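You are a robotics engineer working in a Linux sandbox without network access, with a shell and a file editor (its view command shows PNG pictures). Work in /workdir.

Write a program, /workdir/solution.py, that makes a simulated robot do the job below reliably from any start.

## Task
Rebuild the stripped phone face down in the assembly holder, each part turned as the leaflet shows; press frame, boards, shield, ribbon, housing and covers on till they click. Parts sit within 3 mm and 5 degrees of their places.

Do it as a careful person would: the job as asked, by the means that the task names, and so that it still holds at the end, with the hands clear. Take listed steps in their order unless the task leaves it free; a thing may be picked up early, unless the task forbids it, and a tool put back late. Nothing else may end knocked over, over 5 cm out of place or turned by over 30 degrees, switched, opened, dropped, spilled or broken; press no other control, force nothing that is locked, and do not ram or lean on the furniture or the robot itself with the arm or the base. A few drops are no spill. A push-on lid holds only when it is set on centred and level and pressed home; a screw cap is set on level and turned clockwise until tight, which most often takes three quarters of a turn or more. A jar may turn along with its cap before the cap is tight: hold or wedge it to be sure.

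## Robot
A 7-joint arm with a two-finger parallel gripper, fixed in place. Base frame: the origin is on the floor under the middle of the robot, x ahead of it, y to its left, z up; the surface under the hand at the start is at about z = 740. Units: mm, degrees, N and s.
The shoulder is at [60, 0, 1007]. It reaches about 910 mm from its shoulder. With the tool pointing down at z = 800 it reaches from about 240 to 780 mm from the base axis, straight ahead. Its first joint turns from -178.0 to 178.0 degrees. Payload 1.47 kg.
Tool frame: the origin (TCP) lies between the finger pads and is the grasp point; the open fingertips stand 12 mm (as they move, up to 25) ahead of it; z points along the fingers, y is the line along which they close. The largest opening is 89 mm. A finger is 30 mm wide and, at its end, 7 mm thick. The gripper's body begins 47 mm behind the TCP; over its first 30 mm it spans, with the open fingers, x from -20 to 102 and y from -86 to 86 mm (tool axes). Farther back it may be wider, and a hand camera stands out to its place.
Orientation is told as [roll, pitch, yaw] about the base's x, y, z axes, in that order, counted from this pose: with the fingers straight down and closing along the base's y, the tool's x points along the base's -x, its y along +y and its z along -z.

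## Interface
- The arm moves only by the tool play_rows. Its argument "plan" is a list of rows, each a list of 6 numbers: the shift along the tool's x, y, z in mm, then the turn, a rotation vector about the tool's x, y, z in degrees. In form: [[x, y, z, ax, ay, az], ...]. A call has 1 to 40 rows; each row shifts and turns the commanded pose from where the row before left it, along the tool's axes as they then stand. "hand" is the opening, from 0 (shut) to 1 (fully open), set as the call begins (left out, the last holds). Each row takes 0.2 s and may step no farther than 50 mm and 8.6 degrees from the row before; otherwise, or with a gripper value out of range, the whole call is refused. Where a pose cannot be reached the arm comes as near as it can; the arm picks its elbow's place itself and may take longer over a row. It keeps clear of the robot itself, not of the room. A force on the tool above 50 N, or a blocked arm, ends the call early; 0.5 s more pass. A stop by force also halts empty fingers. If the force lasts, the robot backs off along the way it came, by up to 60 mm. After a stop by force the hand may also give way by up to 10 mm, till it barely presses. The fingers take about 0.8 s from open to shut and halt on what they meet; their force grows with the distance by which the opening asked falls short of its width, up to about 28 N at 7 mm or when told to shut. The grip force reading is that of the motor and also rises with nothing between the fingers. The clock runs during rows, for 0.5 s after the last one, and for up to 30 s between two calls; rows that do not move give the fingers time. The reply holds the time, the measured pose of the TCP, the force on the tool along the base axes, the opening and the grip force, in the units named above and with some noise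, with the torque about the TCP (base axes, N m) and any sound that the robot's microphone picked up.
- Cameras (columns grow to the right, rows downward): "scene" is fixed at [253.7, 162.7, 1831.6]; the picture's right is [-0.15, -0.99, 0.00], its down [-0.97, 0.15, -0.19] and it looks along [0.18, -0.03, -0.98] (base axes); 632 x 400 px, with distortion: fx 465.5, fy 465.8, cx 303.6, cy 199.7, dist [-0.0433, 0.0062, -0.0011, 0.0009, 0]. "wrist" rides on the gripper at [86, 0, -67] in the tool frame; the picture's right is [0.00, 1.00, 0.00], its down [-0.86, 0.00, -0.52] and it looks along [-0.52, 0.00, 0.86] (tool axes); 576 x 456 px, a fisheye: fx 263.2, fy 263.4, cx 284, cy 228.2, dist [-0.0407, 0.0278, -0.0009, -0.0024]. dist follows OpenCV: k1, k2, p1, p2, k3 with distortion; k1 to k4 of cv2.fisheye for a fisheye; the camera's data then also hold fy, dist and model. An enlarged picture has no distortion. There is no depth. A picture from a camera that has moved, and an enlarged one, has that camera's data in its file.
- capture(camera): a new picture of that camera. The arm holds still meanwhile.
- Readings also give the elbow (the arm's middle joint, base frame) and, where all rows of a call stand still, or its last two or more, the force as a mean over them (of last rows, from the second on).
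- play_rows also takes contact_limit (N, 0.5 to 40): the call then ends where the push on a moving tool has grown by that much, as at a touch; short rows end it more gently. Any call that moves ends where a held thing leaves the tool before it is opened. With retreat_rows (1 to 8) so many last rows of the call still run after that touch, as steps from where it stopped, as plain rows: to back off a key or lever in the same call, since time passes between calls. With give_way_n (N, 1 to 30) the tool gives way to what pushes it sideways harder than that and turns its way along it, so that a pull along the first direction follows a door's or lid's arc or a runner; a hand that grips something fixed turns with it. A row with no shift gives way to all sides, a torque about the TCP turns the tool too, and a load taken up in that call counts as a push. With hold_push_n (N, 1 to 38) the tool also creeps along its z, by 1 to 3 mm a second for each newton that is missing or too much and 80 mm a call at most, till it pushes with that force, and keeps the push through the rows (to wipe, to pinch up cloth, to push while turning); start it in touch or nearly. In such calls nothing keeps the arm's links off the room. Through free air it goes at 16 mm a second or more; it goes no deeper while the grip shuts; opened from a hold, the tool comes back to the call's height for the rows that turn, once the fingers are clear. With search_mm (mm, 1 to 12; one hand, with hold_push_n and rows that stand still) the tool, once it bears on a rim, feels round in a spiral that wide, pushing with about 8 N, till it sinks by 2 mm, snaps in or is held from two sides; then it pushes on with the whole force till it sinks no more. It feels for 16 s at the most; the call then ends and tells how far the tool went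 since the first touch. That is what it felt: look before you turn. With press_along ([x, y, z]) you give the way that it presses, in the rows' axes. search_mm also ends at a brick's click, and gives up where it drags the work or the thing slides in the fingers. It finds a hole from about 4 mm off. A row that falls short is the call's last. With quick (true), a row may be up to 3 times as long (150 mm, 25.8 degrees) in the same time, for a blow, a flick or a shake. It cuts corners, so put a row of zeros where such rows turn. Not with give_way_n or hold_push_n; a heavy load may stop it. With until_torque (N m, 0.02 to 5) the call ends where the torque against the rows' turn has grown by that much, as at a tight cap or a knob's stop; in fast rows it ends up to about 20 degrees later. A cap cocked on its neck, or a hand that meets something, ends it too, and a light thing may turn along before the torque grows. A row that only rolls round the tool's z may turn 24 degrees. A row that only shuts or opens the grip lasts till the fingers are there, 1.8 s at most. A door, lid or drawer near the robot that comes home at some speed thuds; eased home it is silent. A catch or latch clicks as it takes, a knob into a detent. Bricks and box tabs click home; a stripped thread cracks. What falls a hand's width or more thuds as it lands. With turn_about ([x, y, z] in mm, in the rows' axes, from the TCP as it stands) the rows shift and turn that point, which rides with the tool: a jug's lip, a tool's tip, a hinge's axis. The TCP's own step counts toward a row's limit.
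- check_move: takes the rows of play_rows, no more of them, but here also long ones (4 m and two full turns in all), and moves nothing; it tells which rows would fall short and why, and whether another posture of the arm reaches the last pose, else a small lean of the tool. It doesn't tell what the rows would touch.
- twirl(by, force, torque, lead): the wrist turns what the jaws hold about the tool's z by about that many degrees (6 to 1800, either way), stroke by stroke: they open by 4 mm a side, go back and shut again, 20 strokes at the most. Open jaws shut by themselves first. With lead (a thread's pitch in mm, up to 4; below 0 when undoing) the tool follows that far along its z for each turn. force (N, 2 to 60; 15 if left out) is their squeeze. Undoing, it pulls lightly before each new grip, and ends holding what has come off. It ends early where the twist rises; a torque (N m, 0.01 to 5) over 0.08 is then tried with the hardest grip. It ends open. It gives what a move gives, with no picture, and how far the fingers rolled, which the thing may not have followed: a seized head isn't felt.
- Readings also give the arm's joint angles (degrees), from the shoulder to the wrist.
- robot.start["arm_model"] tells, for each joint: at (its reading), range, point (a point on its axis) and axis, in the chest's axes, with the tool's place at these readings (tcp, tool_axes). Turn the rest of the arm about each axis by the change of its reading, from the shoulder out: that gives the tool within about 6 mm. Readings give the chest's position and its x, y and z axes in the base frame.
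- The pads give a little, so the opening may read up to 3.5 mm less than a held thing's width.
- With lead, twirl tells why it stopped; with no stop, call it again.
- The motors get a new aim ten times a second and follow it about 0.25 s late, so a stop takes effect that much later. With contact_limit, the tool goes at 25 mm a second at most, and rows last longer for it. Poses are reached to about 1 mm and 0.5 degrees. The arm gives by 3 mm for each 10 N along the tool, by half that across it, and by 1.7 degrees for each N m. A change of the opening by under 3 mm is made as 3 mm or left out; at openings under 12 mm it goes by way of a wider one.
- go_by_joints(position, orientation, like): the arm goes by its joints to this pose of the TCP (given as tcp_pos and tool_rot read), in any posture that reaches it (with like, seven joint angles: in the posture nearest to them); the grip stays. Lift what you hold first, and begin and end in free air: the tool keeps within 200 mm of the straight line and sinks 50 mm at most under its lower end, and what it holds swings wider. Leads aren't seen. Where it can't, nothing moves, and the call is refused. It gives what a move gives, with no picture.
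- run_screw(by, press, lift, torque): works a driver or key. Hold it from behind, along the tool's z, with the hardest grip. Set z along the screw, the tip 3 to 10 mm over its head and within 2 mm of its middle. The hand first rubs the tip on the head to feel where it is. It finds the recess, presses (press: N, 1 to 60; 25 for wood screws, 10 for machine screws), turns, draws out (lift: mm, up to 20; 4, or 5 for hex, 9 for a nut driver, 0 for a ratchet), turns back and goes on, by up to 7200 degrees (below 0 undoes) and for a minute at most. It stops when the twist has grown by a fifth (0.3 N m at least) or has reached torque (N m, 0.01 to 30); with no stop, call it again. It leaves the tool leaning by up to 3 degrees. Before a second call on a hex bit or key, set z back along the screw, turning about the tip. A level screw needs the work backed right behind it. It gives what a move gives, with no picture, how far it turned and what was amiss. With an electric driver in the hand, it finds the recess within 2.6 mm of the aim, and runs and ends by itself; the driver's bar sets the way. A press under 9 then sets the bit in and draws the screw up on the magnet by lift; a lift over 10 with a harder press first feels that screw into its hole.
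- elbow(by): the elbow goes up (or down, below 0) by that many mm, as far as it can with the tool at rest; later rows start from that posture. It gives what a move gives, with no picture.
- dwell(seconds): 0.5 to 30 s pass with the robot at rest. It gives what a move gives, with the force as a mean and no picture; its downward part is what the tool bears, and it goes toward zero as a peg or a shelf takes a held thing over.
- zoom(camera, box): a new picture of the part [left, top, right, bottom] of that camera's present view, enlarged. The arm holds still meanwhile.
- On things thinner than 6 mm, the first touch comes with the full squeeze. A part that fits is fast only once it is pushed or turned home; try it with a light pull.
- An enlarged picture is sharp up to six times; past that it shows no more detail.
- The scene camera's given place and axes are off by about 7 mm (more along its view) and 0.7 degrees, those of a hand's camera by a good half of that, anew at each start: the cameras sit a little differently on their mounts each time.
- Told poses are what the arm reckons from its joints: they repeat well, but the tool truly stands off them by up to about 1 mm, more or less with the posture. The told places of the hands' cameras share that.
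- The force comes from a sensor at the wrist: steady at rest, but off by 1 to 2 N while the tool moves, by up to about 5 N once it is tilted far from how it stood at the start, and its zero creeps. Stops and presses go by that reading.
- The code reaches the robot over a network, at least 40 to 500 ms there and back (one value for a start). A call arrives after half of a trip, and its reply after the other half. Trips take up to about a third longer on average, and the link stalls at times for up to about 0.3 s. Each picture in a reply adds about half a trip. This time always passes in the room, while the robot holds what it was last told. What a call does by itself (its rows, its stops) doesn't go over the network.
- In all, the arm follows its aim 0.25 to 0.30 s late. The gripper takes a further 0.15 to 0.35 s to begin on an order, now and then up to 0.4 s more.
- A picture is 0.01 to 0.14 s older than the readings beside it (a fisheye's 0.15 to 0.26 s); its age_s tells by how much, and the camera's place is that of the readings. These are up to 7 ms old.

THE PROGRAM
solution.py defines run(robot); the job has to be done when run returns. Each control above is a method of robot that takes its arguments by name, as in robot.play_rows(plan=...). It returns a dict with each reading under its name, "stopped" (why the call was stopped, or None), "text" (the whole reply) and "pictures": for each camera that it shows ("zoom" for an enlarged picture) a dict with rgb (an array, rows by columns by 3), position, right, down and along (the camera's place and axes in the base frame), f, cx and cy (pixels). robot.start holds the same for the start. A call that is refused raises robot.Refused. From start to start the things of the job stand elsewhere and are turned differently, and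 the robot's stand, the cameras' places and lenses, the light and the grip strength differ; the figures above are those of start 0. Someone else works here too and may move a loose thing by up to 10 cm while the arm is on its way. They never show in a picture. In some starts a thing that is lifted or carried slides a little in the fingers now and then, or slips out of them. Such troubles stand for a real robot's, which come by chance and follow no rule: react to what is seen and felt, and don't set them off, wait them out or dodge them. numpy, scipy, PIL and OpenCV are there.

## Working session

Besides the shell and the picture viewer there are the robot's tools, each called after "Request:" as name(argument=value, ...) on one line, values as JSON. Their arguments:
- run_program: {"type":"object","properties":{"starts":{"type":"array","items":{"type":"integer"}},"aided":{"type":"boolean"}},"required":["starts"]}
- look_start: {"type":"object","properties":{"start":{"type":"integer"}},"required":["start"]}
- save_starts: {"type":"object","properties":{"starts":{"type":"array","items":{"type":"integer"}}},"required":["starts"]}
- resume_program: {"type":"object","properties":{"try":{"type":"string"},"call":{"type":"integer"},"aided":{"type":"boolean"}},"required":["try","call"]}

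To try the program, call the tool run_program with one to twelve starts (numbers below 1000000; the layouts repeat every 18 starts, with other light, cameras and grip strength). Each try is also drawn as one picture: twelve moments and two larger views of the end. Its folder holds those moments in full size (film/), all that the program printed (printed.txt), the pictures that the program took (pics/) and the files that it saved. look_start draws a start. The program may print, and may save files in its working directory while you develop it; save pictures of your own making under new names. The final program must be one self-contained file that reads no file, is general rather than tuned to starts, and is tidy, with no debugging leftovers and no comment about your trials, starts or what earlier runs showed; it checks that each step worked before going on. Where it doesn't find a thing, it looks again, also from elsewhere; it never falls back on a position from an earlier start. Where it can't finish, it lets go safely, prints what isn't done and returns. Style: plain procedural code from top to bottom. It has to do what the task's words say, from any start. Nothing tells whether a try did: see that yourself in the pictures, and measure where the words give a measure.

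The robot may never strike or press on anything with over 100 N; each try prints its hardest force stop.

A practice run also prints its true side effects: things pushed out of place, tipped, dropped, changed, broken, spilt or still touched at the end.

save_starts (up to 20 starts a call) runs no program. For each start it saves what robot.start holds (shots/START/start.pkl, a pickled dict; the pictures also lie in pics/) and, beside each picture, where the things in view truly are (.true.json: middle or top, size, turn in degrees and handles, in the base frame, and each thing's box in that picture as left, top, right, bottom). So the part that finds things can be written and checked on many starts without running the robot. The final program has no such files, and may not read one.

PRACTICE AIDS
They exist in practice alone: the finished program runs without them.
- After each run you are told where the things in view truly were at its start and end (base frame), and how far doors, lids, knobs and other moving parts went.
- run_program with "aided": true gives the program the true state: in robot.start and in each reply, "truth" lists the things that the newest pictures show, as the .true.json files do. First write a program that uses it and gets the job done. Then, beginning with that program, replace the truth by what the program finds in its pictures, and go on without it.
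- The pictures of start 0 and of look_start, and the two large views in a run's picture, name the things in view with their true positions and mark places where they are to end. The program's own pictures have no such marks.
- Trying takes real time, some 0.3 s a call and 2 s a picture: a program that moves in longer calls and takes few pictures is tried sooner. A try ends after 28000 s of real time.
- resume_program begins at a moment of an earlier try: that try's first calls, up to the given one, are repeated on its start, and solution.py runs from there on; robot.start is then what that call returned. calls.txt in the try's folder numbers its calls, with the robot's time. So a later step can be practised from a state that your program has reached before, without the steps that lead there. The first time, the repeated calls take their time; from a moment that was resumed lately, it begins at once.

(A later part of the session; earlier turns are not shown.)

```bash
cd /workdir; cat src/a_head.py src/a_math.py src/b_parts.py src/c_geo.py
```

```text
"""Rebuilds the stripped phone in the assembly holder, part by part, as the leaflet shows.

Poses are 4 x 4 matrices in the base frame (mm, degrees). A part's frame lies in the middle of its
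top face, with y toward the phone's top end. The hand's frame lies at the TCP, with x along the
line on which the fingers close, y toward the wrist camera and z up.
"""
from types import SimpleNamespace

import cv2
import numpy as np
from scipy.spatial.transform import Rotation

TABLE = 740.0
SHOULDER = np.array([60.0, 0.0])
TOOL_DOWN = np.diag([-1.0, 1.0, -1.0])
HAND_TO_TOOL = np.array([[0, 1, 0, 0], [1, 0, 0, 0], [0, 0, -1, 0], [0, 0, 0, 1.0]])
FULL_OPENING = 89.0
# How far the fingertips stand ahead of the TCP at each opening.
LEAD = np.array([(0, 24.6), (5.6, 25.0), (11.9, 25.4), (19.9, 25.55), (30.4, 25.1), (45.5, 23.8),
                 (60.9, 21.5), (72.8, 18.5), (89.2, 12.6)])
KNUCKLE_HEIGHT = 8.5
PAD_HEIGHT = 8.0
REST_HEIGHT = 5.4
PEDESTAL_HEIGHT = 13.0


class Trouble(Exception):
    """A step can't be finished."""


# ---------------------------------------------------------------- geometry

def altered(thing, **changes):
    return SimpleNamespace(**{**vars(thing), **changes})


def pose(x=0.0, y=0.0, z=0.0, yaw=0.0, pitch=0.0, roll=0.0):
    out = np.eye(4)
    out[:3, :3] = Rotation.from_euler("xyz", [pitch, roll, yaw], degrees=True).as_matrix()
    out[:3, 3] = x, y, z
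    return out


def nudge(six):
    """The pose of a small shift (mm) and turn (rotation vector, radians)."""
    out = np.eye(4)
    out[:3, :3] = Rotation.from_rotvec(six[3:]).as_matrix()
    out[:3, 3] = six[:3]
    return out


def turn_of(frame):
    return Rotation.from_matrix(frame[:3, :3]).as_rotvec()


def inverse(frame):
    return np.linalg.inv(frame)


def apply(frame, points):
    return np.asarray(points, float) @ frame[:3, :3].T + frame[:3, 3]


def wrap(angle, period=360.0):
    return (angle + period / 2) % period - period / 2


def yaw_of(frame):
    return np.degrees(np.arctan2(frame[1, 0], frame[0, 0]))


def tilt_of(frame):
    return np.degrees(np.arccos(min(1.0, frame[2, 2])))


def level(frame):
    return pose(*frame[:3, 3], yaw_of(frame))


def at_height(frame, z):
    out = frame.copy()
    out[2, 3] = z
    return out


def raised(frame, by):
    return at_height(frame, frame[2, 3] + by)


def apart(a, b):
    """The level distance between two poses."""
    return float(np.linalg.norm(a[:2, 3] - b[:2, 3]))


def corners(xs, ys, zs):
    return np.array([(x, y, z) for x in xs for y in ys for z in zs], float)


def polar(frame):
    """Bearing and distance from the shoulder, and the hand's twist from camera outward."""
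    dx, dy = frame[:2, 3] - SHOULDER
    bearing = np.degrees(np.arctan2(dy, dx))
    return bearing, np.hypot(dx, dy), wrap(yaw_of(frame) + 90 - bearing)


def from_polar(bearing, radius, twist, z):
    x, y = SHOULDER + radius * np.array([np.cos(np.radians(bearing)), np.sin(np.radians(bearing))])
    return pose(x, y, z, bearing + twist - 90)


def lead(opening):
    return float(np.interp(opening, LEAD[:, 0], LEAD[:, 1]))


# ---------------------------------------------------------------- the parts

BLACK, DARK, GREY, SILVER = (28, 29, 31), (58, 60, 64), (102, 106, 112), (200, 203, 204)
GOLD, ORANGE, TEAL, BLUE = (210, 170, 85), (225, 130, 45), (50, 150, 178), (38, 58, 140)


def box(colour, x, y, width, length, radius=0.0, z=0.0, wall=0.0):
    """A rounded outline at height z, with a wall down from it outside (> 0) or inside (< 0)."""
    return SimpleNamespace(colour=colour, middle=np.array([x, y], float), radius=radius, z=z, wall=wall,
                           half=np.array([width, length]) / 2)


def disc(colour, x, y, diameter, z=0.0):
    return box(colour, x, y, diameter, diameter, diameter / 2, z)


def lens(y, ring, glass, pupil):
    return [disc(GREY, 0, y, ring, 0.1), disc(BLACK, 0, y, glass, 0.15), disc(BLUE, 0, y, pupil, 0.2)]


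def part(name, colour, size, radius, period, marks, studs=()):
    """A part's looks from above, which repeat each time it turns by period degrees, and its pins."""
    body = box(colour, 0, 0, size[0], size[1], radius, 0.0, size[2])
    return SimpleNamespace(name=name, size=np.array(size, float), outlines=[body] + marks, period=period,
                           studs=list(studs))


HOLDER = part("assembly holder", DARK, (110, 184, 10), 6, 360, [
    box((230, 190, 40), 0, 85.4, 92, 9, 0, 0.1), box((90, 108, 126), 0, 0, 52, 130, 4, PAD_HEIGHT)], [
    box(DARK, 65.5, 0, 22, 23), box(DARK, -65.5, 0, 22, 23)] + [
    disc(GREY, x * side, y * end, 8, 22.5) for x, y in ((36.3, 27), (14, 74.3)) for side in (-1, 1) for end in (-1, 1)])
SCREEN = part("screen", DARK, (66, 142, 1.6), 8, 360, [
    box(GOLD, 0, -3, 60, 126, 3, 0.2), box(DARK, 0, -56, 30, 24, 1, 0.2), box(GOLD, 0, -56, 14, 6, 0, 0.3),
    disc(BLUE, -2, 64, 6, 0.2)])
POCKETS = [(-22, 59, 14.8, 14.8), (-22, 41, 11.8, 11.8), (-2, 62, 8.8, 8.8), (18, 62, 16.8, 8.8),
           (-20.5, -61.5, 17.8, 11.8), (-6, -60.5, 7.8, 14.8)]
FRAME = part("frame", DARK, (66, 142, 4.3), 8, 360, [
    box(SILVER, 0, 0, 63, 139, 6.5, 0, -1), box(SILVER, 0, -9, 56.8, 66.8, 0.5, -1, -2),
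    box(SILVER, 9, 40.5, 42.7, 27.7, 1.2, -1), box(SILVER, 15, -57.5, 30.7, 21.7, 1.2, -1),
    disc(DARK, -24, -49.2, 9.75, -1)] + [box(DARK, *pocket, 0.5, -1) for pocket in POCKETS], [
    disc(GOLD, x, y, 3, 1.3) for x, y in ((-8, 50), (26, 50), (4, -51), (26, -64))])
LARGE_BOARD = part("large board", TEAL, (42, 27, 1.2), 1, 360, [
    disc(GOLD, -17, 9.5, 4.6), disc(GOLD, 17, 9.5, 4.6), box(DARK, -4, -2, 14, 11, 0, 1.0, 1.0),
    box(DARK, 11.5, 2, 7, 6, 0, 0.75), box(SILVER, 13, -9.5, 9, 4, 0, 0.55)])
SMALL_BOARD = part("small board", TEAL, (30, 21, 1.2), 1, 360, [
    disc(GOLD, -11, 6.5, 4.6), disc(GOLD, 11, -6.5, 4.6), box(SILVER, 7, 7.5, 9, 4, 0, 0.55),
    box(SILVER, -4.4, -7, 8.4, 6.8, 0, 2.7)])
GOLD_CAMERA = part("gold camera", GOLD, (11, 11, 5.6), 0.5, 90, lens(0, 7.7, 5.8, 2.6))
LARGE_CAMERA = part("large camera", DARK, (14, 14, 5.8), 0.5, 90, lens(0, 11.2, 8.56, 3.75))
EAR_SPEAKER = part("ear speaker", (170, 50, 47), (16, 8, 4.6), 0.5, 180, [box(DARK, 0, 0, 11, 3, 1.5, 0.2)])
SELFIE_CAMERA = part("selfie camera", BLUE, (8, 8, 5), 0.5, 90, [box(GOLD, 0, 0, 4.5, 4.5, 0, 0.2)])
JACK = part("headphone jack", (205, 175, 40), (7, 14, 5.3), 0.5, 180, [
    box((130, 95, 30), x, y, 1.65, 1.65, 0, 0.1) for x in (-2.42, 2.42) for y in (-4, 0, 4)])
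LOUDSPEAKER = part("loudspeaker", DARK, (17, 11, 5), 0.5, 180, [
    box(SILVER, 0, 0, 13.1, 7.6, 2.2, 0.2), box(DARK, 0, 0, 9, 4, 1.7, 0.2)])
MOTOR = part("vibration motor", SILVER, (9, 9, 4.4), 4.5, 1, [disc((60, 165, 90), 0, 0, 6, 0.2)])
BATTERY = part("battery", SILVER, (56, 66, 4.9), 1.5, 360, [
    box(DARK, 0, 28, 55, 9, 1, 0.1), box(ORANGE, -16, 29.2, 12, 6.5, 0, 0.2)])
SHIELD = part("shield", SILVER, (19, 16, 2.9), 1, 180, [
    disc(DARK, x, y, 0.85) for x in (-6, 0, 6) for y in (-4.5, 4.5)])
RIBBON = part("ribbon", SILVER, (10, 87, 1.2), 1.2, 180, [box(ORANGE, 0, 0, 10, 75)])
HOUSING = part("housing", DARK, (66, 142, 1.2), 8, 360, [
    box(None, -22, 50, 15, 33, 2.5), box(None, 0, -9.5, 60, 70, 2.5), box(DARK, 12, 48, 26.8, 22.8, 2, 0.1),
    box(DARK, 12, 48, 20.3, 16.3, 1, 0.1), box(GREY, 0, -58, 40, 9, 2, 0.1)])
BACK_PLATE = part("back plate", (97, 131, 162), (66, 142, 1), 8, 360, [box(None, -22, 50, 15, 33, 2.4, 0, -1)])
LENS_COVER = part("lens cover", BLACK, (19, 37, 2.2), 4, 180, lens(9, 11.24, 8.56, 3.75) + lens(-9, 11.24, 8.56, 3.75))


def area(thing):
    return thing.size[0] * thing.size[1]


def stage(thing, on, x, y, top, press=()):
    """A part's place: by what it is aligned, and where its top lies over the holder's pad.

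    press lists the spots at which it is pushed home. The fingertips reach depth below its top.
    """
    return SimpleNamespace(part=thing, on=on, seat=pose(x, y, top), press=press, depth=8.0 if on is HOLDER else 6.5)


DECK = 5.2
STAGES = [
    stage(SCREEN, HOLDER, 0, 0, 1.6),
    stage(FRAME, HOLDER, 0, 0, DECK + 1, [(0, 0)]),
    stage(LARGE_BOARD, FRAME, 9, 40.5, DECK + 1.2, [(-2, 0)]),
    stage(SMALL_BOARD, FRAME, 15, -57.5, DECK + 1.2, [(-4.4, 3.5)]),
    stage(GOLD_CAMERA, FRAME, -22, 41, DECK + 3.8),
    stage(LARGE_CAMERA, FRAME, -22, 59, DECK + 3.8),
    stage(EAR_SPEAKER, FRAME, 18, 62, DECK + 2.9),
    stage(SELFIE_CAMERA, FRAME, -2, 62, DECK + 3.4),
    stage(MOTOR, FRAME, -24, -49.2, DECK + 2.9),
    stage(LOUDSPEAKER, FRAME, -20.5, -61.5, DECK + 3.2),
    stage(JACK, FRAME, -6, -60.5, DECK + 3.4),
    stage(BATTERY, FRAME, 0, -9, DECK + 2.9),
    stage(SHIELD, FRAME, 5, 38.5, DECK + 4.1, [(0, 0)]),
    stage(RIBBON, FRAME, 22, -9.5, DECK + 3.8, [(1.5, 0), (1.5, 36), (1.5, -36)]),
    stage(HOUSING, HOLDER, 0, 0, DECK + 6.1, [(0, 42), (0, -50)]),
    stage(BACK_PLATE, HOLDER, 0, 0, DECK + 7.4, [(0, 0)]),
    stage(LENS_COVER, BACK_PLATE, -22, 50, DECK + 9.7, [(0, 0), (22, -100), (36, 0)]),
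]


# ---------------------------------------------------------------- the arm

def listen(job, reply):
    """Counts the clips that hold: each snaps as it takes, and pops where it is levered open again."""
    sounds = reply.get("heard") or ""
    job.clips += sounds.count("snap") - sounds.count("pop")
    return reply


def note(job, reply):
    """Keeps the readings of a reply."""
    tool = np.eye(4)
    tool[:3, :3] = pose(0, 0, 0, *np.array(reply["tool_rot"])[[2, 0, 1]])[:3, :3] @ TOOL_DOWN
    tool[:3, 3] = reply["tcp_pos"] + job.bias
    job.hand = tool @ HAND_TO_TOOL
    job.opening = reply["opening"]
    job.reply = reply
    return listen(job, reply)


def path(start, end, step, turn):
    """Poses from start to end, round the shoulder and never through the wrist's end stop."""
    def numbers(frame):
        return np.r_[polar(frame), frame[2, 3], turn_of(inverse(level(frame)) @ frame)]

    a, b = numbers(start), numbers(end)
    d = b - a
    length = np.linalg.norm([np.radians(d[0]) * max(a[1], b[1]), d[1], d[3]])
    angle = abs(d[0] + d[2]) + np.degrees(np.linalg.norm(d[4:]))
    count = int(np.ceil(max(length / step, angle / turn, 1e-3)))
    pace = np.ones(count) if count < 3 else np.r_[0.3, 0.7, np.ones(count - 1), 0.7, 0.3]
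    stages = [a + d * share for share in np.cumsum(pace) / pace.sum()]
    return [from_polar(*s[:4]) @ nudge(np.r_[0, 0, 0, s[4:]]) for s in stages]


def rows_for(start, poses):
    """The rows that lead through the poses, in the tenths that the arm takes, and where each ends."""
    rows, ends = [], [start]
    for target in poses:
        step = HAND_TO_TOOL @ inverse(ends[-1]) @ target @ HAND_TO_TOOL
        shift, turn = step[:3, 3].round(1), np.degrees(turn_of(step)).round(1)
        rows.append(np.r_[shift, turn].tolist())
        ends.append(ends[-1] @ HAND_TO_TOOL @ nudge(np.r_[shift, np.radians(turn)]) @ HAND_TO_TOOL)
    return rows, ends


def stopping_point(job, ends):
    """Where along the rows the commanded pose was left by a stop."""
    points = [a @ nudge(share * np.r_[(inverse(a) @ b)[:3, 3], turn_of(inverse(a) @ b)])
              for a, b in zip(ends, ends[1:]) for share in np.linspace(0, 1, 11)]
    nearest = min(points, key=lambda point: np.linalg.norm(point[:3] - job.hand[:3]))
    return nearest if "row's line" in job.reply["stopped"] else job.hand.copy()


def move(job, *targets, step=45.0, turn=8.0, rest=1, opening=None, **options):
    """Takes the hand through the targets. Returns False where it was stopped or fell short."""
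    poses, last = [], job.aim
    for target in targets:
        poses += ([last] if poses else []) + path(last, target, step, turn)
        last = target
    poses += [last] * rest
    if opening is not None:
        options["hand"] = float(np.clip(opening / FULL_OPENING, 0, 1))
    for first in range(0, len(poses), 40):
        rows, ends = rows_for(job.aim, poses[first:first + 40])
        if note(job, job.robot.play_rows(plan=rows, **options))["stopped"]:
            job.aim = stopping_point(job, ends)
            return False
        job.aim = ends[-1]
    if np.linalg.norm(job.hand[:3, 3] - job.aim[:3, 3]) > 15:
        job.aim = job.hand.copy()
        return False
    return True


def touch(job, target, force=2.0, step=1.5):
    """Creeps toward the target till the hand meets something. Returns the height there, or None."""
    move(job, target, step=step, rest=0, contact_limit=force)
    return job.hand[2, 3] if job.reply["stopped"] else None


def take_posture(job, target):
    """Goes by the joints to the posture with the elbow up and the wrist midway in its range."""
    tool = target @ HAND_TO_TOOL
    angles = Rotation.from_matrix(tool[:3, :3] @ TOOL_DOWN).as_euler("xyz", degrees=True)
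    bearing, _, twist = polar(target)
    note(job, job.robot.go_by_joints(position=(tool[:3, 3] - job.bias).tolist(), orientation=angles.tolist(),
                                     like=[float(bearing), 10, 0, 100, 0, 60, float(-twist)]))
    job.aim = job.hand.copy()


# ---------------------------------------------------------------- pictures

def camera_of(picture):
    out = np.eye(4)
    axes = np.stack([picture["right"], picture["down"], picture["along"]], 1)
    out[:3, :3] = Rotation.from_matrix(axes).as_matrix()
    out[:3, 3] = picture["position"]
    return out


def camera_pose(job, view):
    return view.told @ job.mount


def project(job, view, points):
    local = apply(inverse(camera_pose(job, view)), points)
    return view.centre + view.f * local[..., :2] / np.maximum(local[..., 2:], 1.0)


def look(job, points):
    """An enlarged wrist picture that holds these points, or None where they are out of view."""
    fisheye = job.fisheye
    local = apply(inverse(job.hand @ job.nominal @ job.mount), points)
    off_axis = np.maximum(np.linalg.norm(local[:, :2], axis=1), 1e-6)
    angle = np.arctan2(off_axis, local[:, 2])
    bent = angle * np.polyval(np.r_[fisheye["dist"][::-1], 1], angle ** 2)
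    pixels = [fisheye["cx"], fisheye["cy"]] + fisheye["f"] * local[:, :2] * (bent / off_axis)[:, None]
    limit = np.array(fisheye["rgb"].shape[1::-1]) - 1
    low, high = np.clip(pixels.min(0), 0, limit), np.clip(pixels.max(0), 0, limit)
    if (high - low).min() < 4:
        return None
    half = np.maximum((high - low) / 2, [48, 36])
    middle = np.clip((high + low) / 2, half, limit - half)
    window = [int(round(v)) for v in np.r_[middle - half, middle + half]]
    picture = listen(job, job.robot.zoom(camera="wrist", box=window))["pictures"]["zoom"]
    view = SimpleNamespace(rgb=picture["rgb"], told=camera_of(picture), f=picture["f"],
                           centre=np.array([picture["cx"], picture["cy"]]), reading=job.hand.copy(),
                           opening=job.opening)
    view.hand = view.told @ inverse(job.nominal)
    blot_hand(job, view)
    return view


def match_readings(job, views):
    """Finds the camera's told place on the hand, and the offset of the hand's readings from it."""
    slopes = np.vstack([np.c_[view.reading[:3, :2], np.eye(3)] for view in views])
    gaps = np.concatenate([view.hand[:3, 3] - view.reading[:3, 3] for view in views])
    shift, bias = np.split(np.linalg.lstsq(slopes, gaps, rcond=None)[0], [2])
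    job.nominal[:2, 3] += shift
    job.bias += bias
    job.aim[:3, 3] += bias
    job.hand[:3, 3] += bias
```

```bash
cd /workdir; cat src/d_vision.py src/e_survey.py src/g_run.py
```

```text
def blot(job, view, frame, xs, ys, zs):
    """Marks what a block hides in the picture."""
    pixels = np.clip(project(job, view, apply(frame, corners(xs, ys, zs))), -2e4, 2e4)
    cv2.fillConvexPoly(view.free, cv2.convexHull(pixels.astype(np.int32)), 0)


def blot_hand(job, view):
    view.free = np.ones(view.rgb.shape[:2], np.uint8)
    half, hand = view.opening / 2, view.hand @ pose(job.midline, 0, -lead(view.opening))
    for side in (-1, 1):
        blot(job, view, hand, side * np.array([half - 0.6, half + 8.5]), (-16, 14), (0, 42))
        blot(job, view, hand, side * np.array([half + 5, half + 16]), (-12, 12), (16, 42))
    view.free[max(0, int(view.centre[1] + view.f * np.tan(np.radians(26)))):] = 0


# ---------------------------------------------------------------- finding a part roughly

def trace(outline, step):
    """Points along a rounded outline, and the outward normals there."""
    radius, inner = outline.radius, outline.half - outline.radius
    points, normals = [], []
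    for quarter in range(4):
        normal = np.array([np.cos(quarter * np.pi / 2), np.sin(quarter * np.pi / 2)]).round()
        along = np.array([-normal[1], normal[0]])
        half = max(abs(along) @ inner - 0.2, 0)
        count = int(np.ceil(2 * half / step))
        for share in (np.arange(count) + 0.5) / max(count, 1):
            points.append(normal * (abs(normal) @ inner + radius) + along * half * (2 * share - 1))
            normals.append(normal)
        count = int(np.ceil(np.pi / 2 * radius / step)) if radius > 0.7 or not inner.any() else 0
        for angle in (quarter + (np.arange(count) + 0.5) / max(count, 1)) * np.pi / 2:
            normals.append(np.array([np.cos(angle), np.sin(angle)]))
            points.append(inner * (normal + along) + radius * normals[-1])
    return np.array(points) + outline.middle, np.array(normals)


def edge_model(outlines, step):
    """Rows of point, normal, the side from which it shows (0 for any) and the outline's number."""
    rows = []
    for number, outline in enumerate(outlines):
        points, normals = trace(outline, step)
        feet = [(outline.z - abs(outline.wall), np.sign(outline.wall))] if outline.wall else []
        for z, side in [(outline.z, 0)] + feet:
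            fill = np.ones((len(points), 1))
            rows.append(np.hstack([points, z * fill, normals, 0 * fill, side * fill, number * fill]))
    return np.vstack(rows)


def depth_inside(outline, points):
    """How far the points lie inside an outline (below 0 outside it)."""
    beyond = np.abs(points[..., :2] - outline.middle) - outline.half + outline.radius
    return outline.radius - np.linalg.norm(np.maximum(beyond, 0), axis=-1) - np.minimum(beyond.max(-1), 0)


def colour_model(thing, blur):
    """Points spread over a part's top, and the colours that they should show."""
    across = [np.linspace(-half + blur, half - blur, 23) for half in thing.size[:2] / 2]
    points = corners(*across, [0])
    colours, solid = np.zeros((len(points), 3)), depth_inside(thing.outlines[0], points) > 0.9 * blur
    for outline in thing.outlines:
        depth = depth_inside(outline, points)
        if outline.colour is None:
            solid &= depth < -blur
        else:
            cover = np.clip(0.5 + depth / blur / 2, 0, 1)[:, None]
            colours = colours * (1 - cover) + cover * outline.colour
            points[depth > 0, 2] = outline.z
    return points[solid], colours[solid]


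def likeness(seen, wanted):
    """How alike two lists of colours are (1 at the most), whatever the exposure."""
    def features(colours):
        red, green, blue = (colours / (colours.mean() + 25)).T
        shade = (red + green + blue) / 3
        return np.r_[shade - shade.mean(), red - green, blue - green]

    a, b, noise = features(seen.astype(float)), features(wanted), len(seen) * 0.13 ** 2
    return (a @ b + noise) / np.sqrt((a @ a + noise) * (b @ b + noise))


def facing(model, eye):
    """Which of the model's points show from an eye, given in the model's frame."""
    toward = eye - model[:, :3]
    slope = (toward * model[:, 3:6]).sum(1) / toward[:, 2]
    return (model[:, 6] == 0) | (slope * model[:, 6] > 0.3)


def plan_view(job, views, plane, half, scale, sharp=False):
    """The plane seen from above: its colours, and a field of the directions of its edges."""
    size = (2 * np.ceil(np.array(half) * scale)).astype(int) + 1
    to_plane = np.array([[1, 0, -(size[0] // 2)], [0, 1, -(size[1] // 2)], [0, 0, scale]])
    colours = np.zeros((size[1], size[0], 3), np.uint8)
    field = np.zeros((size[1], size[0], 2), np.float32)
    best = np.zeros((size[1], size[0]), np.float32)
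    for view in views:
        local = inverse(camera_pose(job, view)) @ plane
        pinhole = np.array([[view.f, 0, view.centre[0]], [0, view.f, view.centre[1]], [0, 0, 1]])
        warp = pinhole @ local[:3, [0, 1, 3]] @ to_plane
        flags = cv2.INTER_LINEAR | cv2.WARP_INVERSE_MAP
        blur = max(0.3, 0.4 * view.f / max(local[2, 3], 50) / scale)
        rgb = cv2.warpPerspective(cv2.GaussianBlur(view.rgb, (0, 0), blur), warp, tuple(size), flags=flags,
                                  borderMode=cv2.BORDER_REPLICATE)
        inside = cv2.distanceTransform(np.pad(view.free, 1), cv2.DIST_L1, 3)[1:-1, 1:-1]
        inside = cv2.warpPerspective(inside, warp, tuple(size), flags=flags)
        shade = cv2.GaussianBlur(np.log(rgb.astype(np.float32) + 40), (0, 0), 0.7)
        gx, gy = cv2.Sobel(shade, -1, 1, 0, scale=0.125), cv2.Sobel(shade, -1, 0, 1, scale=0.125)
        xx, yy, xy = (gx * gx).sum(2), (gy * gy).sum(2), (gx * gy).sum(2)
        strongest = (cv2.dilate(xx + yy, np.ones((3, 3))) if sharp else xx + yy) + 0.03 ** 2
        better = inside > best
        field[better] = (np.dstack([xx - yy, 2 * xy]) / strongest[..., None])[better]
        colours[better], best[better] = rgb[better], inside[better]
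    return colours, field, best > 0


def search(job, views, thing, plane, reach, swing, scale, count=1):
    """The best matches (score, pose) of a part within reach (mm) and swing (degrees) of a pose."""
    radius = np.linalg.norm(thing.size[:2]) / 2
    margin = int(np.ceil((radius + 5) * scale))
    near, sharp = np.max(reach) < 60, np.max(reach) < 2
    colours, field, seen = plan_view(job, views, plane, np.ones(2) * reach + margin / scale, scale, sharp)
    eye = apply(inverse(plane), camera_pose(job, views[0])[:3, 3])

    def cells_of(points):
        flat = points[:, :2] + (points[:, :2] - eye[:2]) * points[:, 2:] / (eye[2] - points[:, 2:])
        return np.round(flat * scale).astype(int)

    model = edge_model([o for o in thing.outlines if o.half.min() * scale > 1.4 and (near or o.z < 4)], 0.7 / scale)
    swing = min(swing, thing.period / 2)
    steps = int(np.ceil(2 * swing / np.degrees((1.0 if sharp else 1.8) / (radius * scale))))
    best, best_yaw = np.float32(-1), 0.0
    for yaw in ((np.arange(steps) + 0.5) / steps * 2 - 1) * swing:
        turned = pose(yaw=yaw)
        shown = model[facing(model, apply(inverse(turned), eye)) & (near | (model[:, 6] == 0))]
        cells = np.clip(cells_of(apply(turned, shown[:, :3])) + margin, 0, 2 * margin)
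        nx, ny, _ = apply(turned, shown[:, 3:6]).T
        number = shown[:, 7].astype(int)
        weights = np.bincount(number)[number] ** -0.3
        template = np.zeros((2 * margin + 1, 2 * margin + 1, 2), np.float32)
        np.add.at(template, (cells[:, 1], cells[:, 0]),
                  np.c_[nx * nx - ny * ny, 2 * nx * ny] * (weights / weights.sum())[:, None])
        score = cv2.matchTemplate(field, template, cv2.TM_CCORR)
        best, best_yaw = np.maximum(best, score), np.where(score > best, yaw, best_yaw)
    peaks = np.argwhere(best >= cv2.dilate(best, np.ones((3 if near else margin // 6 * 2 + 3,) * 2)))
    spots, wanted = colour_model(thing, max(0.5, 1.1 / scale))
    found = []
    for row, column in peaks[np.argsort(-best[tuple(peaks.T)])[:300]]:
        x, y = (np.array([column, row]) - np.array(best.shape[::-1]) // 2) / scale
        local = pose(x, y, 0, best_yaw[row, column])
        limit = np.array(seen.shape[::-1]) - 1
        cells = tuple(np.clip(cells_of(apply(local, spots)) + limit // 2, 0, limit).T[::-1])
        shown = seen[cells]
        if shown.mean() > 0.15:
            score = best[row, column] / max(shown.mean(), 0.7) * likeness(colours[cells][shown], wanted[shown])
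            found.append((score, plane @ local))
    return sorted(found, key=lambda match: -match[0])[:count]


def spot(job, view, thing, guess, reach, swing):
    """The best match (score, pose) near a guess, to a fraction of a millimetre."""
    radius = np.linalg.norm(thing.size[:2]) / 2
    stages = [(1.8, max(1.0, 60 / radius), min(5.0, 240 / radius))]
    if reach > 2:
        stages.insert(0, (reach, swing, min(3.0, 70 / radius)))
    score = 0.0
    for reach, swing, scale in stages:
        matches = search(job, [view], thing, guess, reach, swing, scale)
        if not matches:
            return 0.0, guess
        score, guess = max(score, matches[0][0]), matches[0][1]
    return score, guess


# ---------------------------------------------------------------- measuring a part closely

def find_edges(job, view, model, frame, reach):
    """Looks across each edge of the model for the picture's edge, within reach (mm).

    Returns the model rows that should show, whether each was found, and for each the pixel where
    it lies, the direction across it, and the pixels to a millimetre in that direction.
    """
    model = model[facing(model, apply(inverse(frame), camera_pose(job, view)[:3, 3]))]
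    pixels = project(job, view, apply(frame, model[:, :3]))
    cells = np.round(pixels).astype(int)
    inside = ((cells > 3) & (cells < np.array(view.free.shape[::-1]) - 4)).all(1)
    inside[inside] = view.free[cells[inside, 1], cells[inside, 0]] > 0
    model, pixels = model[inside], pixels[inside]
    if not len(model):
        return model, np.zeros(0, bool), pixels, pixels, np.zeros(0)
    along = project(job, view, apply(frame, model[:, :3] + 0.1 * np.cross([0, 0, 1], model[:, 3:6]))) - pixels
    along /= np.linalg.norm(along, axis=1)[:, None]
    across = np.c_[along[:, 1], -along[:, 0]]
    outward = project(job, view, apply(frame, model[:, :3] + 0.1 * model[:, 3:6])) - pixels
    scale = np.abs((outward * across).sum(1)) / 0.1
    span = int(np.ceil(2 * reach * np.median(scale))) + 8
    offsets = np.arange(-span, span + 1) / 2
    spots = (pixels[:, None, None] + across[:, None, None] * offsets[:, None, None]
             + along[:, None, None] * np.array([-2.0, -1, 0, 1, 2])[:, None])
    spots = spots.reshape(len(model), -1, 2).astype(np.float32)
    profile = cv2.remap(view.rgb.astype(np.float32), spots[..., 0], spots[..., 1], cv2.INTER_LINEAR,
                        borderMode=cv2.BORDER_REPLICATE).reshape(len(model), -1, 5, 3).mean(2)
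    rise = np.linalg.norm(profile[:, 6:] + profile[:, 5:-1] + profile[:, 4:-2]
                          - profile[:, 2:-4] - profile[:, 1:-5] - profile[:, :-6], axis=2) / 3
    before, middle, after, offsets = rise[:, :-2], rise[:, 1:-1], rise[:, 2:], offsets[4:-4]
    width = np.maximum(reach * scale, 1.2)[:, None]
    least = np.clip(0.12 * profile.mean((1, 2)), 2.5, 8)[:, None]
    merit = (np.sqrt(middle) * (middle >= np.maximum(before, after)) * (middle > least)
             * np.exp(-(offsets / width) ** 2) * (np.abs(offsets) < 1.2 * width))
    pick = np.arange(len(model)), merit.argmax(1)
    curve = np.minimum(before[pick] - 2 * middle[pick] + after[pick], -1e-6)
    offset = offsets[pick[1]] + np.clip(0.25 * (before[pick] - after[pick]) / curve, -0.5, 0.5)
    return model, merit[pick] > 0, pixels + across * offset[:, None], across, scale


def misfit(job, view, frame, edges):
    """How far the found edges lie from the model (mm), and how that varies with part and camera."""
    model, found, pixels, across, scale = (item[edges[1]] for item in edges)
    to_camera = inverse(camera_pose(job, view)) @ frame
    local = apply(to_camera, model[:, :3])
    rays = local[:, :2] / local[:, 2:]
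    error = ((pixels - view.centre - view.f * rays) * across).sum(1) / scale
    slope = np.c_[across, -(across * rays).sum(1)] * (view.f / local[:, 2] / scale)[:, None]
    own = slope @ to_camera[:3, :3]
    return error, np.c_[own, np.cross(model[:, :3], own)], -np.c_[slope, np.cross(local, slope)]


def refine(job, views, outlines, guess, spread, reach=0.8):
    """Fits a pose to the pictures. spread tells how far off the guess may be, along and about its axes.

    Returns the pose and the share of the model's edges that the pictures bear out.
    """
    model = edge_model(outlines, np.clip(sum(o.half.sum() for o in outlines) / 150, 0.25, 1.2))
    prior = np.r_[spread[:3], np.radians(spread[3:])] ** -2.0
    frame, share = guess, 0.0
    for width in np.geomspace(reach, 0.3, 5):
        edges = [find_edges(job, view, model, frame, width) for view in views]
        for _ in range(4):
            fits = [misfit(job, view, frame, found) for view, found in zip(views, edges)]
            error, slopes = np.concatenate([fit[0] for fit in fits]), np.vstack([fit[1] for fit in fits])
            if len(error) < 12:
                return guess, 0.0
            weights = 1 / (1 + (error / (0.4 * width)) ** 2) * min(1, 60 / len(error)) / (0.2 * width) ** 2
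            drift = inverse(guess) @ frame
            pull = prior * np.r_[drift[:3, 3], turn_of(drift)]
            step = np.linalg.solve(slopes.T * weights @ slopes + np.diag(prior), slopes.T @ (weights * error) - pull)
            frame = frame @ nudge(step)
        share = (np.abs(error - slopes @ step) < 0.25).sum() / sum(len(found[0]) for found in edges)
    return frame, share


def measure(job, views, thing, guess):
    """Fits a part's pose, level unless a tilt suits the pictures clearly better. Returns it and its share."""
    radius = np.linalg.norm(thing.size[:2]) / 2
    tilts = [pose(yaw=way) @ pose(pitch=min(16, 400 / radius)) @ pose(yaw=-way) for way in range(0, 360, 45)]
    frame, share = refine(job, views, thing.outlines, level(guess), (3, 3, 3, 0.2, 0.2, 5))
    while share < 0.93:
        fits = [refine(job, views, thing.outlines, frame @ tilt, (5, 5, 8, 8, 8, 5), max(1.2, radius / 15))
                for tilt in [np.eye(4)] + tilts]
        tilted = refine(job, views, thing.outlines, max(fits, key=lambda fit: fit[1])[0], (3, 3, 3, 8, 8, 5))
        if tilted[1] < share + 0.05:
            break
        frame, share = tilted
    return frame, share


# ---------------------------------------------------------------- the lie of the land

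def overview(job, bearing):
    """Looks at a sector of the table from high up."""
    move(job, at_height(level(job.aim), max(job.aim[2, 3], TABLE + 150)),
         from_polar(bearing, 480, 0, TABLE + 330) @ pose(pitch=13), rest=2, opening=FULL_OPENING)
    ground = from_polar(bearing, 0, 0, TABLE + 15)
    tiles = [((-240, 5), (500, 770)), ((-5, 240), (500, 770)), ((-170, 5), (230, 510)), ((-5, 170), (230, 510))]
    views = [look(job, apply(ground, corners(xs, ys, [0]))) for xs, ys in tiles]
    job.sectors[bearing] = [view for view in views if view]


def search_scale(thing):
    return np.clip(44 / np.linalg.norm(thing.size[:2]), 0.46, 1.6)


def table_margin(job, point):
    """How far a point lies inside the table's outline."""
    return cv2.pointPolygonTest(job.table, point[:2].tolist(), True)


def over_table(job, frame):
    return table_margin(job, frame[:2, 3]) > -10 and 200 < polar(frame)[1] < 800


def candidates(job, thing, z, count):
    """Where a part may lie, by the overviews, the likeliest first."""
    found = []
    for bearing, views in job.sectors.items():
        found += search(job, views, thing, from_polar(bearing, 510, 0, z), (250, 280), 180, search_scale(thing), count)
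    kept = []
    for score, frame in sorted(found, key=lambda match: -match[0]):
        if over_table(job, frame) and all(apart(frame, other) > 15 for _, other in kept):
            kept.append((score, frame))
    return kept[:count]


def find_holder(job):
    """Sweeps the table till the holder shows, and then covers the rests on both its sides."""
    best = (0.0, None)
    for bearing in (0, 32, 64, -32, 96, -64):
        overview(job, bearing)
        plane = from_polar(bearing, 510, 0, TABLE + 10)
        best = max([best] + search(job, job.sectors[bearing], HOLDER, plane, (250, 280), 180, 0.4),
                   key=lambda match: match[0])
        if best[0] > 0.5:
            break
    if best[0] < 0.3:
        raise Trouble("the assembly holder wasn't found")
    job.holder = best[1]
    for bearing in (32, 64, 96, 0, -32, -64):
        if bearing not in job.sectors and abs(bearing - polar(job.holder)[0]) < 60:
            overview(job, bearing)


def overviews(job):
    return [view for sector in job.sectors.values() for view in sector]


def table_map(job, plane, half, scale):
    """Where in a plane the overviews show the bare green table, and where they show anything."""
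    colours, _, seen = plan_view(job, overviews(job), plane, (half, half), scale)
    red, green, blue = np.moveaxis(colours.astype(float), 2, 0)
    return seen & (green > 1.2 * red) & (green > 0.98 * blue), seen


def find_table(job):
    """Finds the outline of the table's top round the holder."""
    half, scale = 560, 0.2
    plane = at_height(level(job.holder), TABLE)
    bare = cv2.morphologyEx(table_map(job, plane, half, scale)[0].astype(np.uint8), cv2.MORPH_OPEN, np.ones((5, 5)))
    points = np.pad(np.argwhere(bare)[:, ::-1] / scale - half, ((0, 0), (0, 1)))
    job.table = cv2.convexHull(apply(plane, points)[:, :2].astype(np.float32))


def find_leaflet(job):
    """Finds the foot of the leaflet, which leans back behind the holder, and blots out its drawings."""
    half, scale = 600, 0.25
    plane = at_height(level(job.holder), TABLE)
    bare, seen = table_map(job, plane, half, scale)
    paper = np.where(bare, -1, seen).astype(np.float32)
    y, x = np.mgrid[-45:46:4, -242:243:4]
    template = np.where((np.abs(x) < 210) & (y > 0), 1.0, -1.0 * (y < 12) * (y > -25)).astype(np.float32)
    middle, best = half * scale, (-np.inf, None)
    for yaw in np.arange(-50, 50.1, 1.5):
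        turned = cv2.warpAffine(paper, cv2.getRotationMatrix2D((middle, middle), yaw, 1), paper.shape[::-1])
        score = cv2.filter2D(turned, -1, template, borderType=cv2.BORDER_CONSTANT) / np.abs(template).sum()
        score[:int(middle + 95 * scale)] = -1
        _, top, _, (column, row) = cv2.minMaxLoc(score)
        if top > best[0]:
            best = top, pose(yaw=yaw) @ pose((column - middle) / scale, (row - middle) / scale)
    job.leaflet = plane @ best[1] @ pose(pitch=60) if best[0] > 0.5 else None
    return best[0]


def hide_leaflet(job, views):
    for view in views if job.leaflet is not None else ():
        blot(job, view, job.leaflet, (-215, 215), (8, 305), [0])


def clear_of_leaflet(job, hand, opening=FULL_OPENING):
    if job.leaflet is None:
        return True
    body = np.vstack([corners((-35, 35), (104,), (45, 110)), corners((-88, 88), (-25, 25), (45, 110)),
                      corners((-opening / 2 - 10, opening / 2 + 10), (-15, 15), [-25])])
    x, y, z = apply(inverse(job.leaflet) @ hand, body).T
    return not ((np.abs(x) < 235) & (y < 325) & (z < 12)).any()


def calibrate(job):
    """Finds how the wrist camera truly sits on the hand, from views of the holder all round."""
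    facing_out = yaw_of(job.holder) - polar(job.holder)[0] + 90
    views, frames = [], []
    for x, y, z, twist in ((0, -70, 170, 0), (45, -45, 125, 0), (20, -20, 140, -80), (-45, -45, 125, 0),
                           (-20, -20, 140, 80)):
        hand = level(job.holder) @ pose(x, y, z, twist - wrap(facing_out))
        if not clear_of_leaflet(job, hand):
            hand = raised(hand, 60)
        move(job, hand, rest=4)
        view = look(job, apply(job.holder, corners((-62, 62), (-100, 100), [0])))
        tries = [spot(job, view, HOLDER, raised(job.holder, dz), 20, 6) for dz in ((0,) if views else (-9, -3, 3, 9))]
        frame = max(tries, key=lambda match: match[0])[1]
        frame, _ = refine(job, [view], HOLDER.outlines, frame, (5, 5, 8, 1.5, 1.5, 3), 3.0)
        frame, share = refine(job, [view], HOLDER.outlines, frame, (5, 5, 8, 1.5, 1.5, 3))
        if share > 0.45:
            views.append(view)
            frames.append(frame)
            job.holder = frame
    if len(views) < 3:
        raise Trouble("the holder couldn't be measured")
    match_readings(job, views)
    job.log("bias", job.bias, job.nominal, [(v.told @ inverse(job.nominal))[:3, 3] - v.reading[:3, 3] - job.bias for v in views])
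    model = edge_model(HOLDER.outlines, 1.2)
    edges = [find_edges(job, view, model, frame, 0.4) for view, frame in zip(views, frames)]
    for width in (3, 3, 1, 1, 0.3, 0.3, 0.2, 0.2):
        fits = [misfit(job, view, job.holder, found) for view, found in zip(views, edges)]
        error, slopes = np.concatenate([f[0] for f in fits]), np.vstack([np.c_[f[1], f[2]] for f in fits])
        weights = 1 / (1 + (error / width) ** 2)
        error, weights = np.r_[error, TABLE + HOLDER.size[2] - job.holder[2, 3]], np.r_[weights, 100]
        slopes = np.vstack([slopes, np.eye(12)[2]])
        step = np.linalg.solve(slopes.T * weights @ slopes + 1e-2 * np.eye(12), slopes.T @ (weights * error))
        job.holder, job.mount = job.holder @ nudge(step[:6]), job.mount @ nudge(step[6:])
    job.log("calib", np.median(np.abs(error)), job.mount, job.holder, views=views, frame=job.holder, thing=HOLDER)


def feel_height(job):
    """Touches the holder's pad, and so ties the heights that the camera sees to the fingertips."""
    pad = raised(level(job.holder), PAD_HEIGHT)
    above = pad @ pose(z=lead(12))
    move(job, raised(above, 40), opening=12)
    move(job, raised(above, 8), rest=3)
    if touch(job, raised(above, -30)) is None:
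        raise Trouble("the holder's pad wasn't felt")
    offset = job.hand[2, 3] - lead(job.opening) - pad[2, 3]
    job.holder = raised(job.holder, offset)
    job.mount = inverse(job.nominal) @ pose(z=offset) @ job.nominal @ job.mount
    job.phone = raised(job.holder, PAD_HEIGHT)
    move(job, raised(above, 45))
    return offset


def covers(thing, frame, point, margin=0.0):
    """Whether a part that lies at this pose comes within margin of the point, seen from above."""
    return depth_inside(thing.outlines[0], apply(inverse(level(frame)), point)) > -margin


def list_guesses(job, thing, matches):
    """Notes where a part may lie. A match that may be a detail of a larger thing counts less."""
    larger = [(HOLDER, job.holder)] + [pair for pair in loose_parts(job, thing.name) if area(pair[0]) > area(thing)]
    matches = [(score * (0.6 if any(covers(*other, frame[:3, 3]) for other in larger) else 1.0), frame)
               for score, frame in matches if over_table(job, frame)]
    matches.sort(key=lambda match: -match[0])
    job.scores[thing.name] = matches[0][0] if matches else 0.0
    job.guesses[thing.name] = [frame for score, frame in matches[:4] if score > max(0.15, 0.35 * matches[0][0])]
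    job.log("guesses", thing.name, [(round(float(s), 2), *f[:2, 3].round().tolist(), round(yaw_of(f))) for s, f in matches[:4]])


def look_round(job, things, offset):
    """Looks for parts in new overviews, taken from bearings between the first ones."""
    job.sectors = {}
    bearings = np.arange(job.bearings[0] - 32, job.bearings[-1] + 1, 32) + offset
    for bearing in bearings[::1 if polar(job.aim)[0] < bearings.mean() else -1]:
        overview(job, bearing)
    hide_leaflet(job, overviews(job))
    for thing in things:
        list_guesses(job, thing, candidates(job, thing, TABLE + 9 + thing.size[2], 6))


def survey(job):
    """Finds the holder and the leaflet, and where each part seems to lie."""
    take_posture(job, from_polar(0, 480, 0, TABLE + 330))
    find_holder(job)
    find_leaflet(job)
    calibrate(job)
    job.log("felt", feel_height(job), job.mount, job.holder)
    job.log("leaflet", find_leaflet(job), job.leaflet)
    hide_leaflet(job, overviews(job))
    find_table(job)
    job.bearings = sorted(job.sectors)
    things = sorted((stage.part for stage in STAGES), key=area, reverse=True)
    for thing in things:
        list_guesses(job, thing, candidates(job, thing, TABLE + PEDESTAL_HEIGHT + thing.size[2], 6))
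    dazzled = [thing for thing in things if job.scores[thing.name] < 0.45]
    if dazzled:
        look_round(job, dazzled, 16)


# ---------------------------------------------------------------- the job

def begin(robot):
    job = SimpleNamespace(robot=robot, fisheye=robot.start["pictures"]["wrist"], mount=np.eye(4), sectors={},
                          guesses={}, scores={}, pedestals=[], failed_grips=[], grip=None, placed=[], clips=0, leaflet=None, midline=0.0, bias=np.zeros(3), log=LOG)
    note(job, robot.start)
    job.nominal = inverse(job.hand) @ camera_of(job.fisheye)
    return job
```

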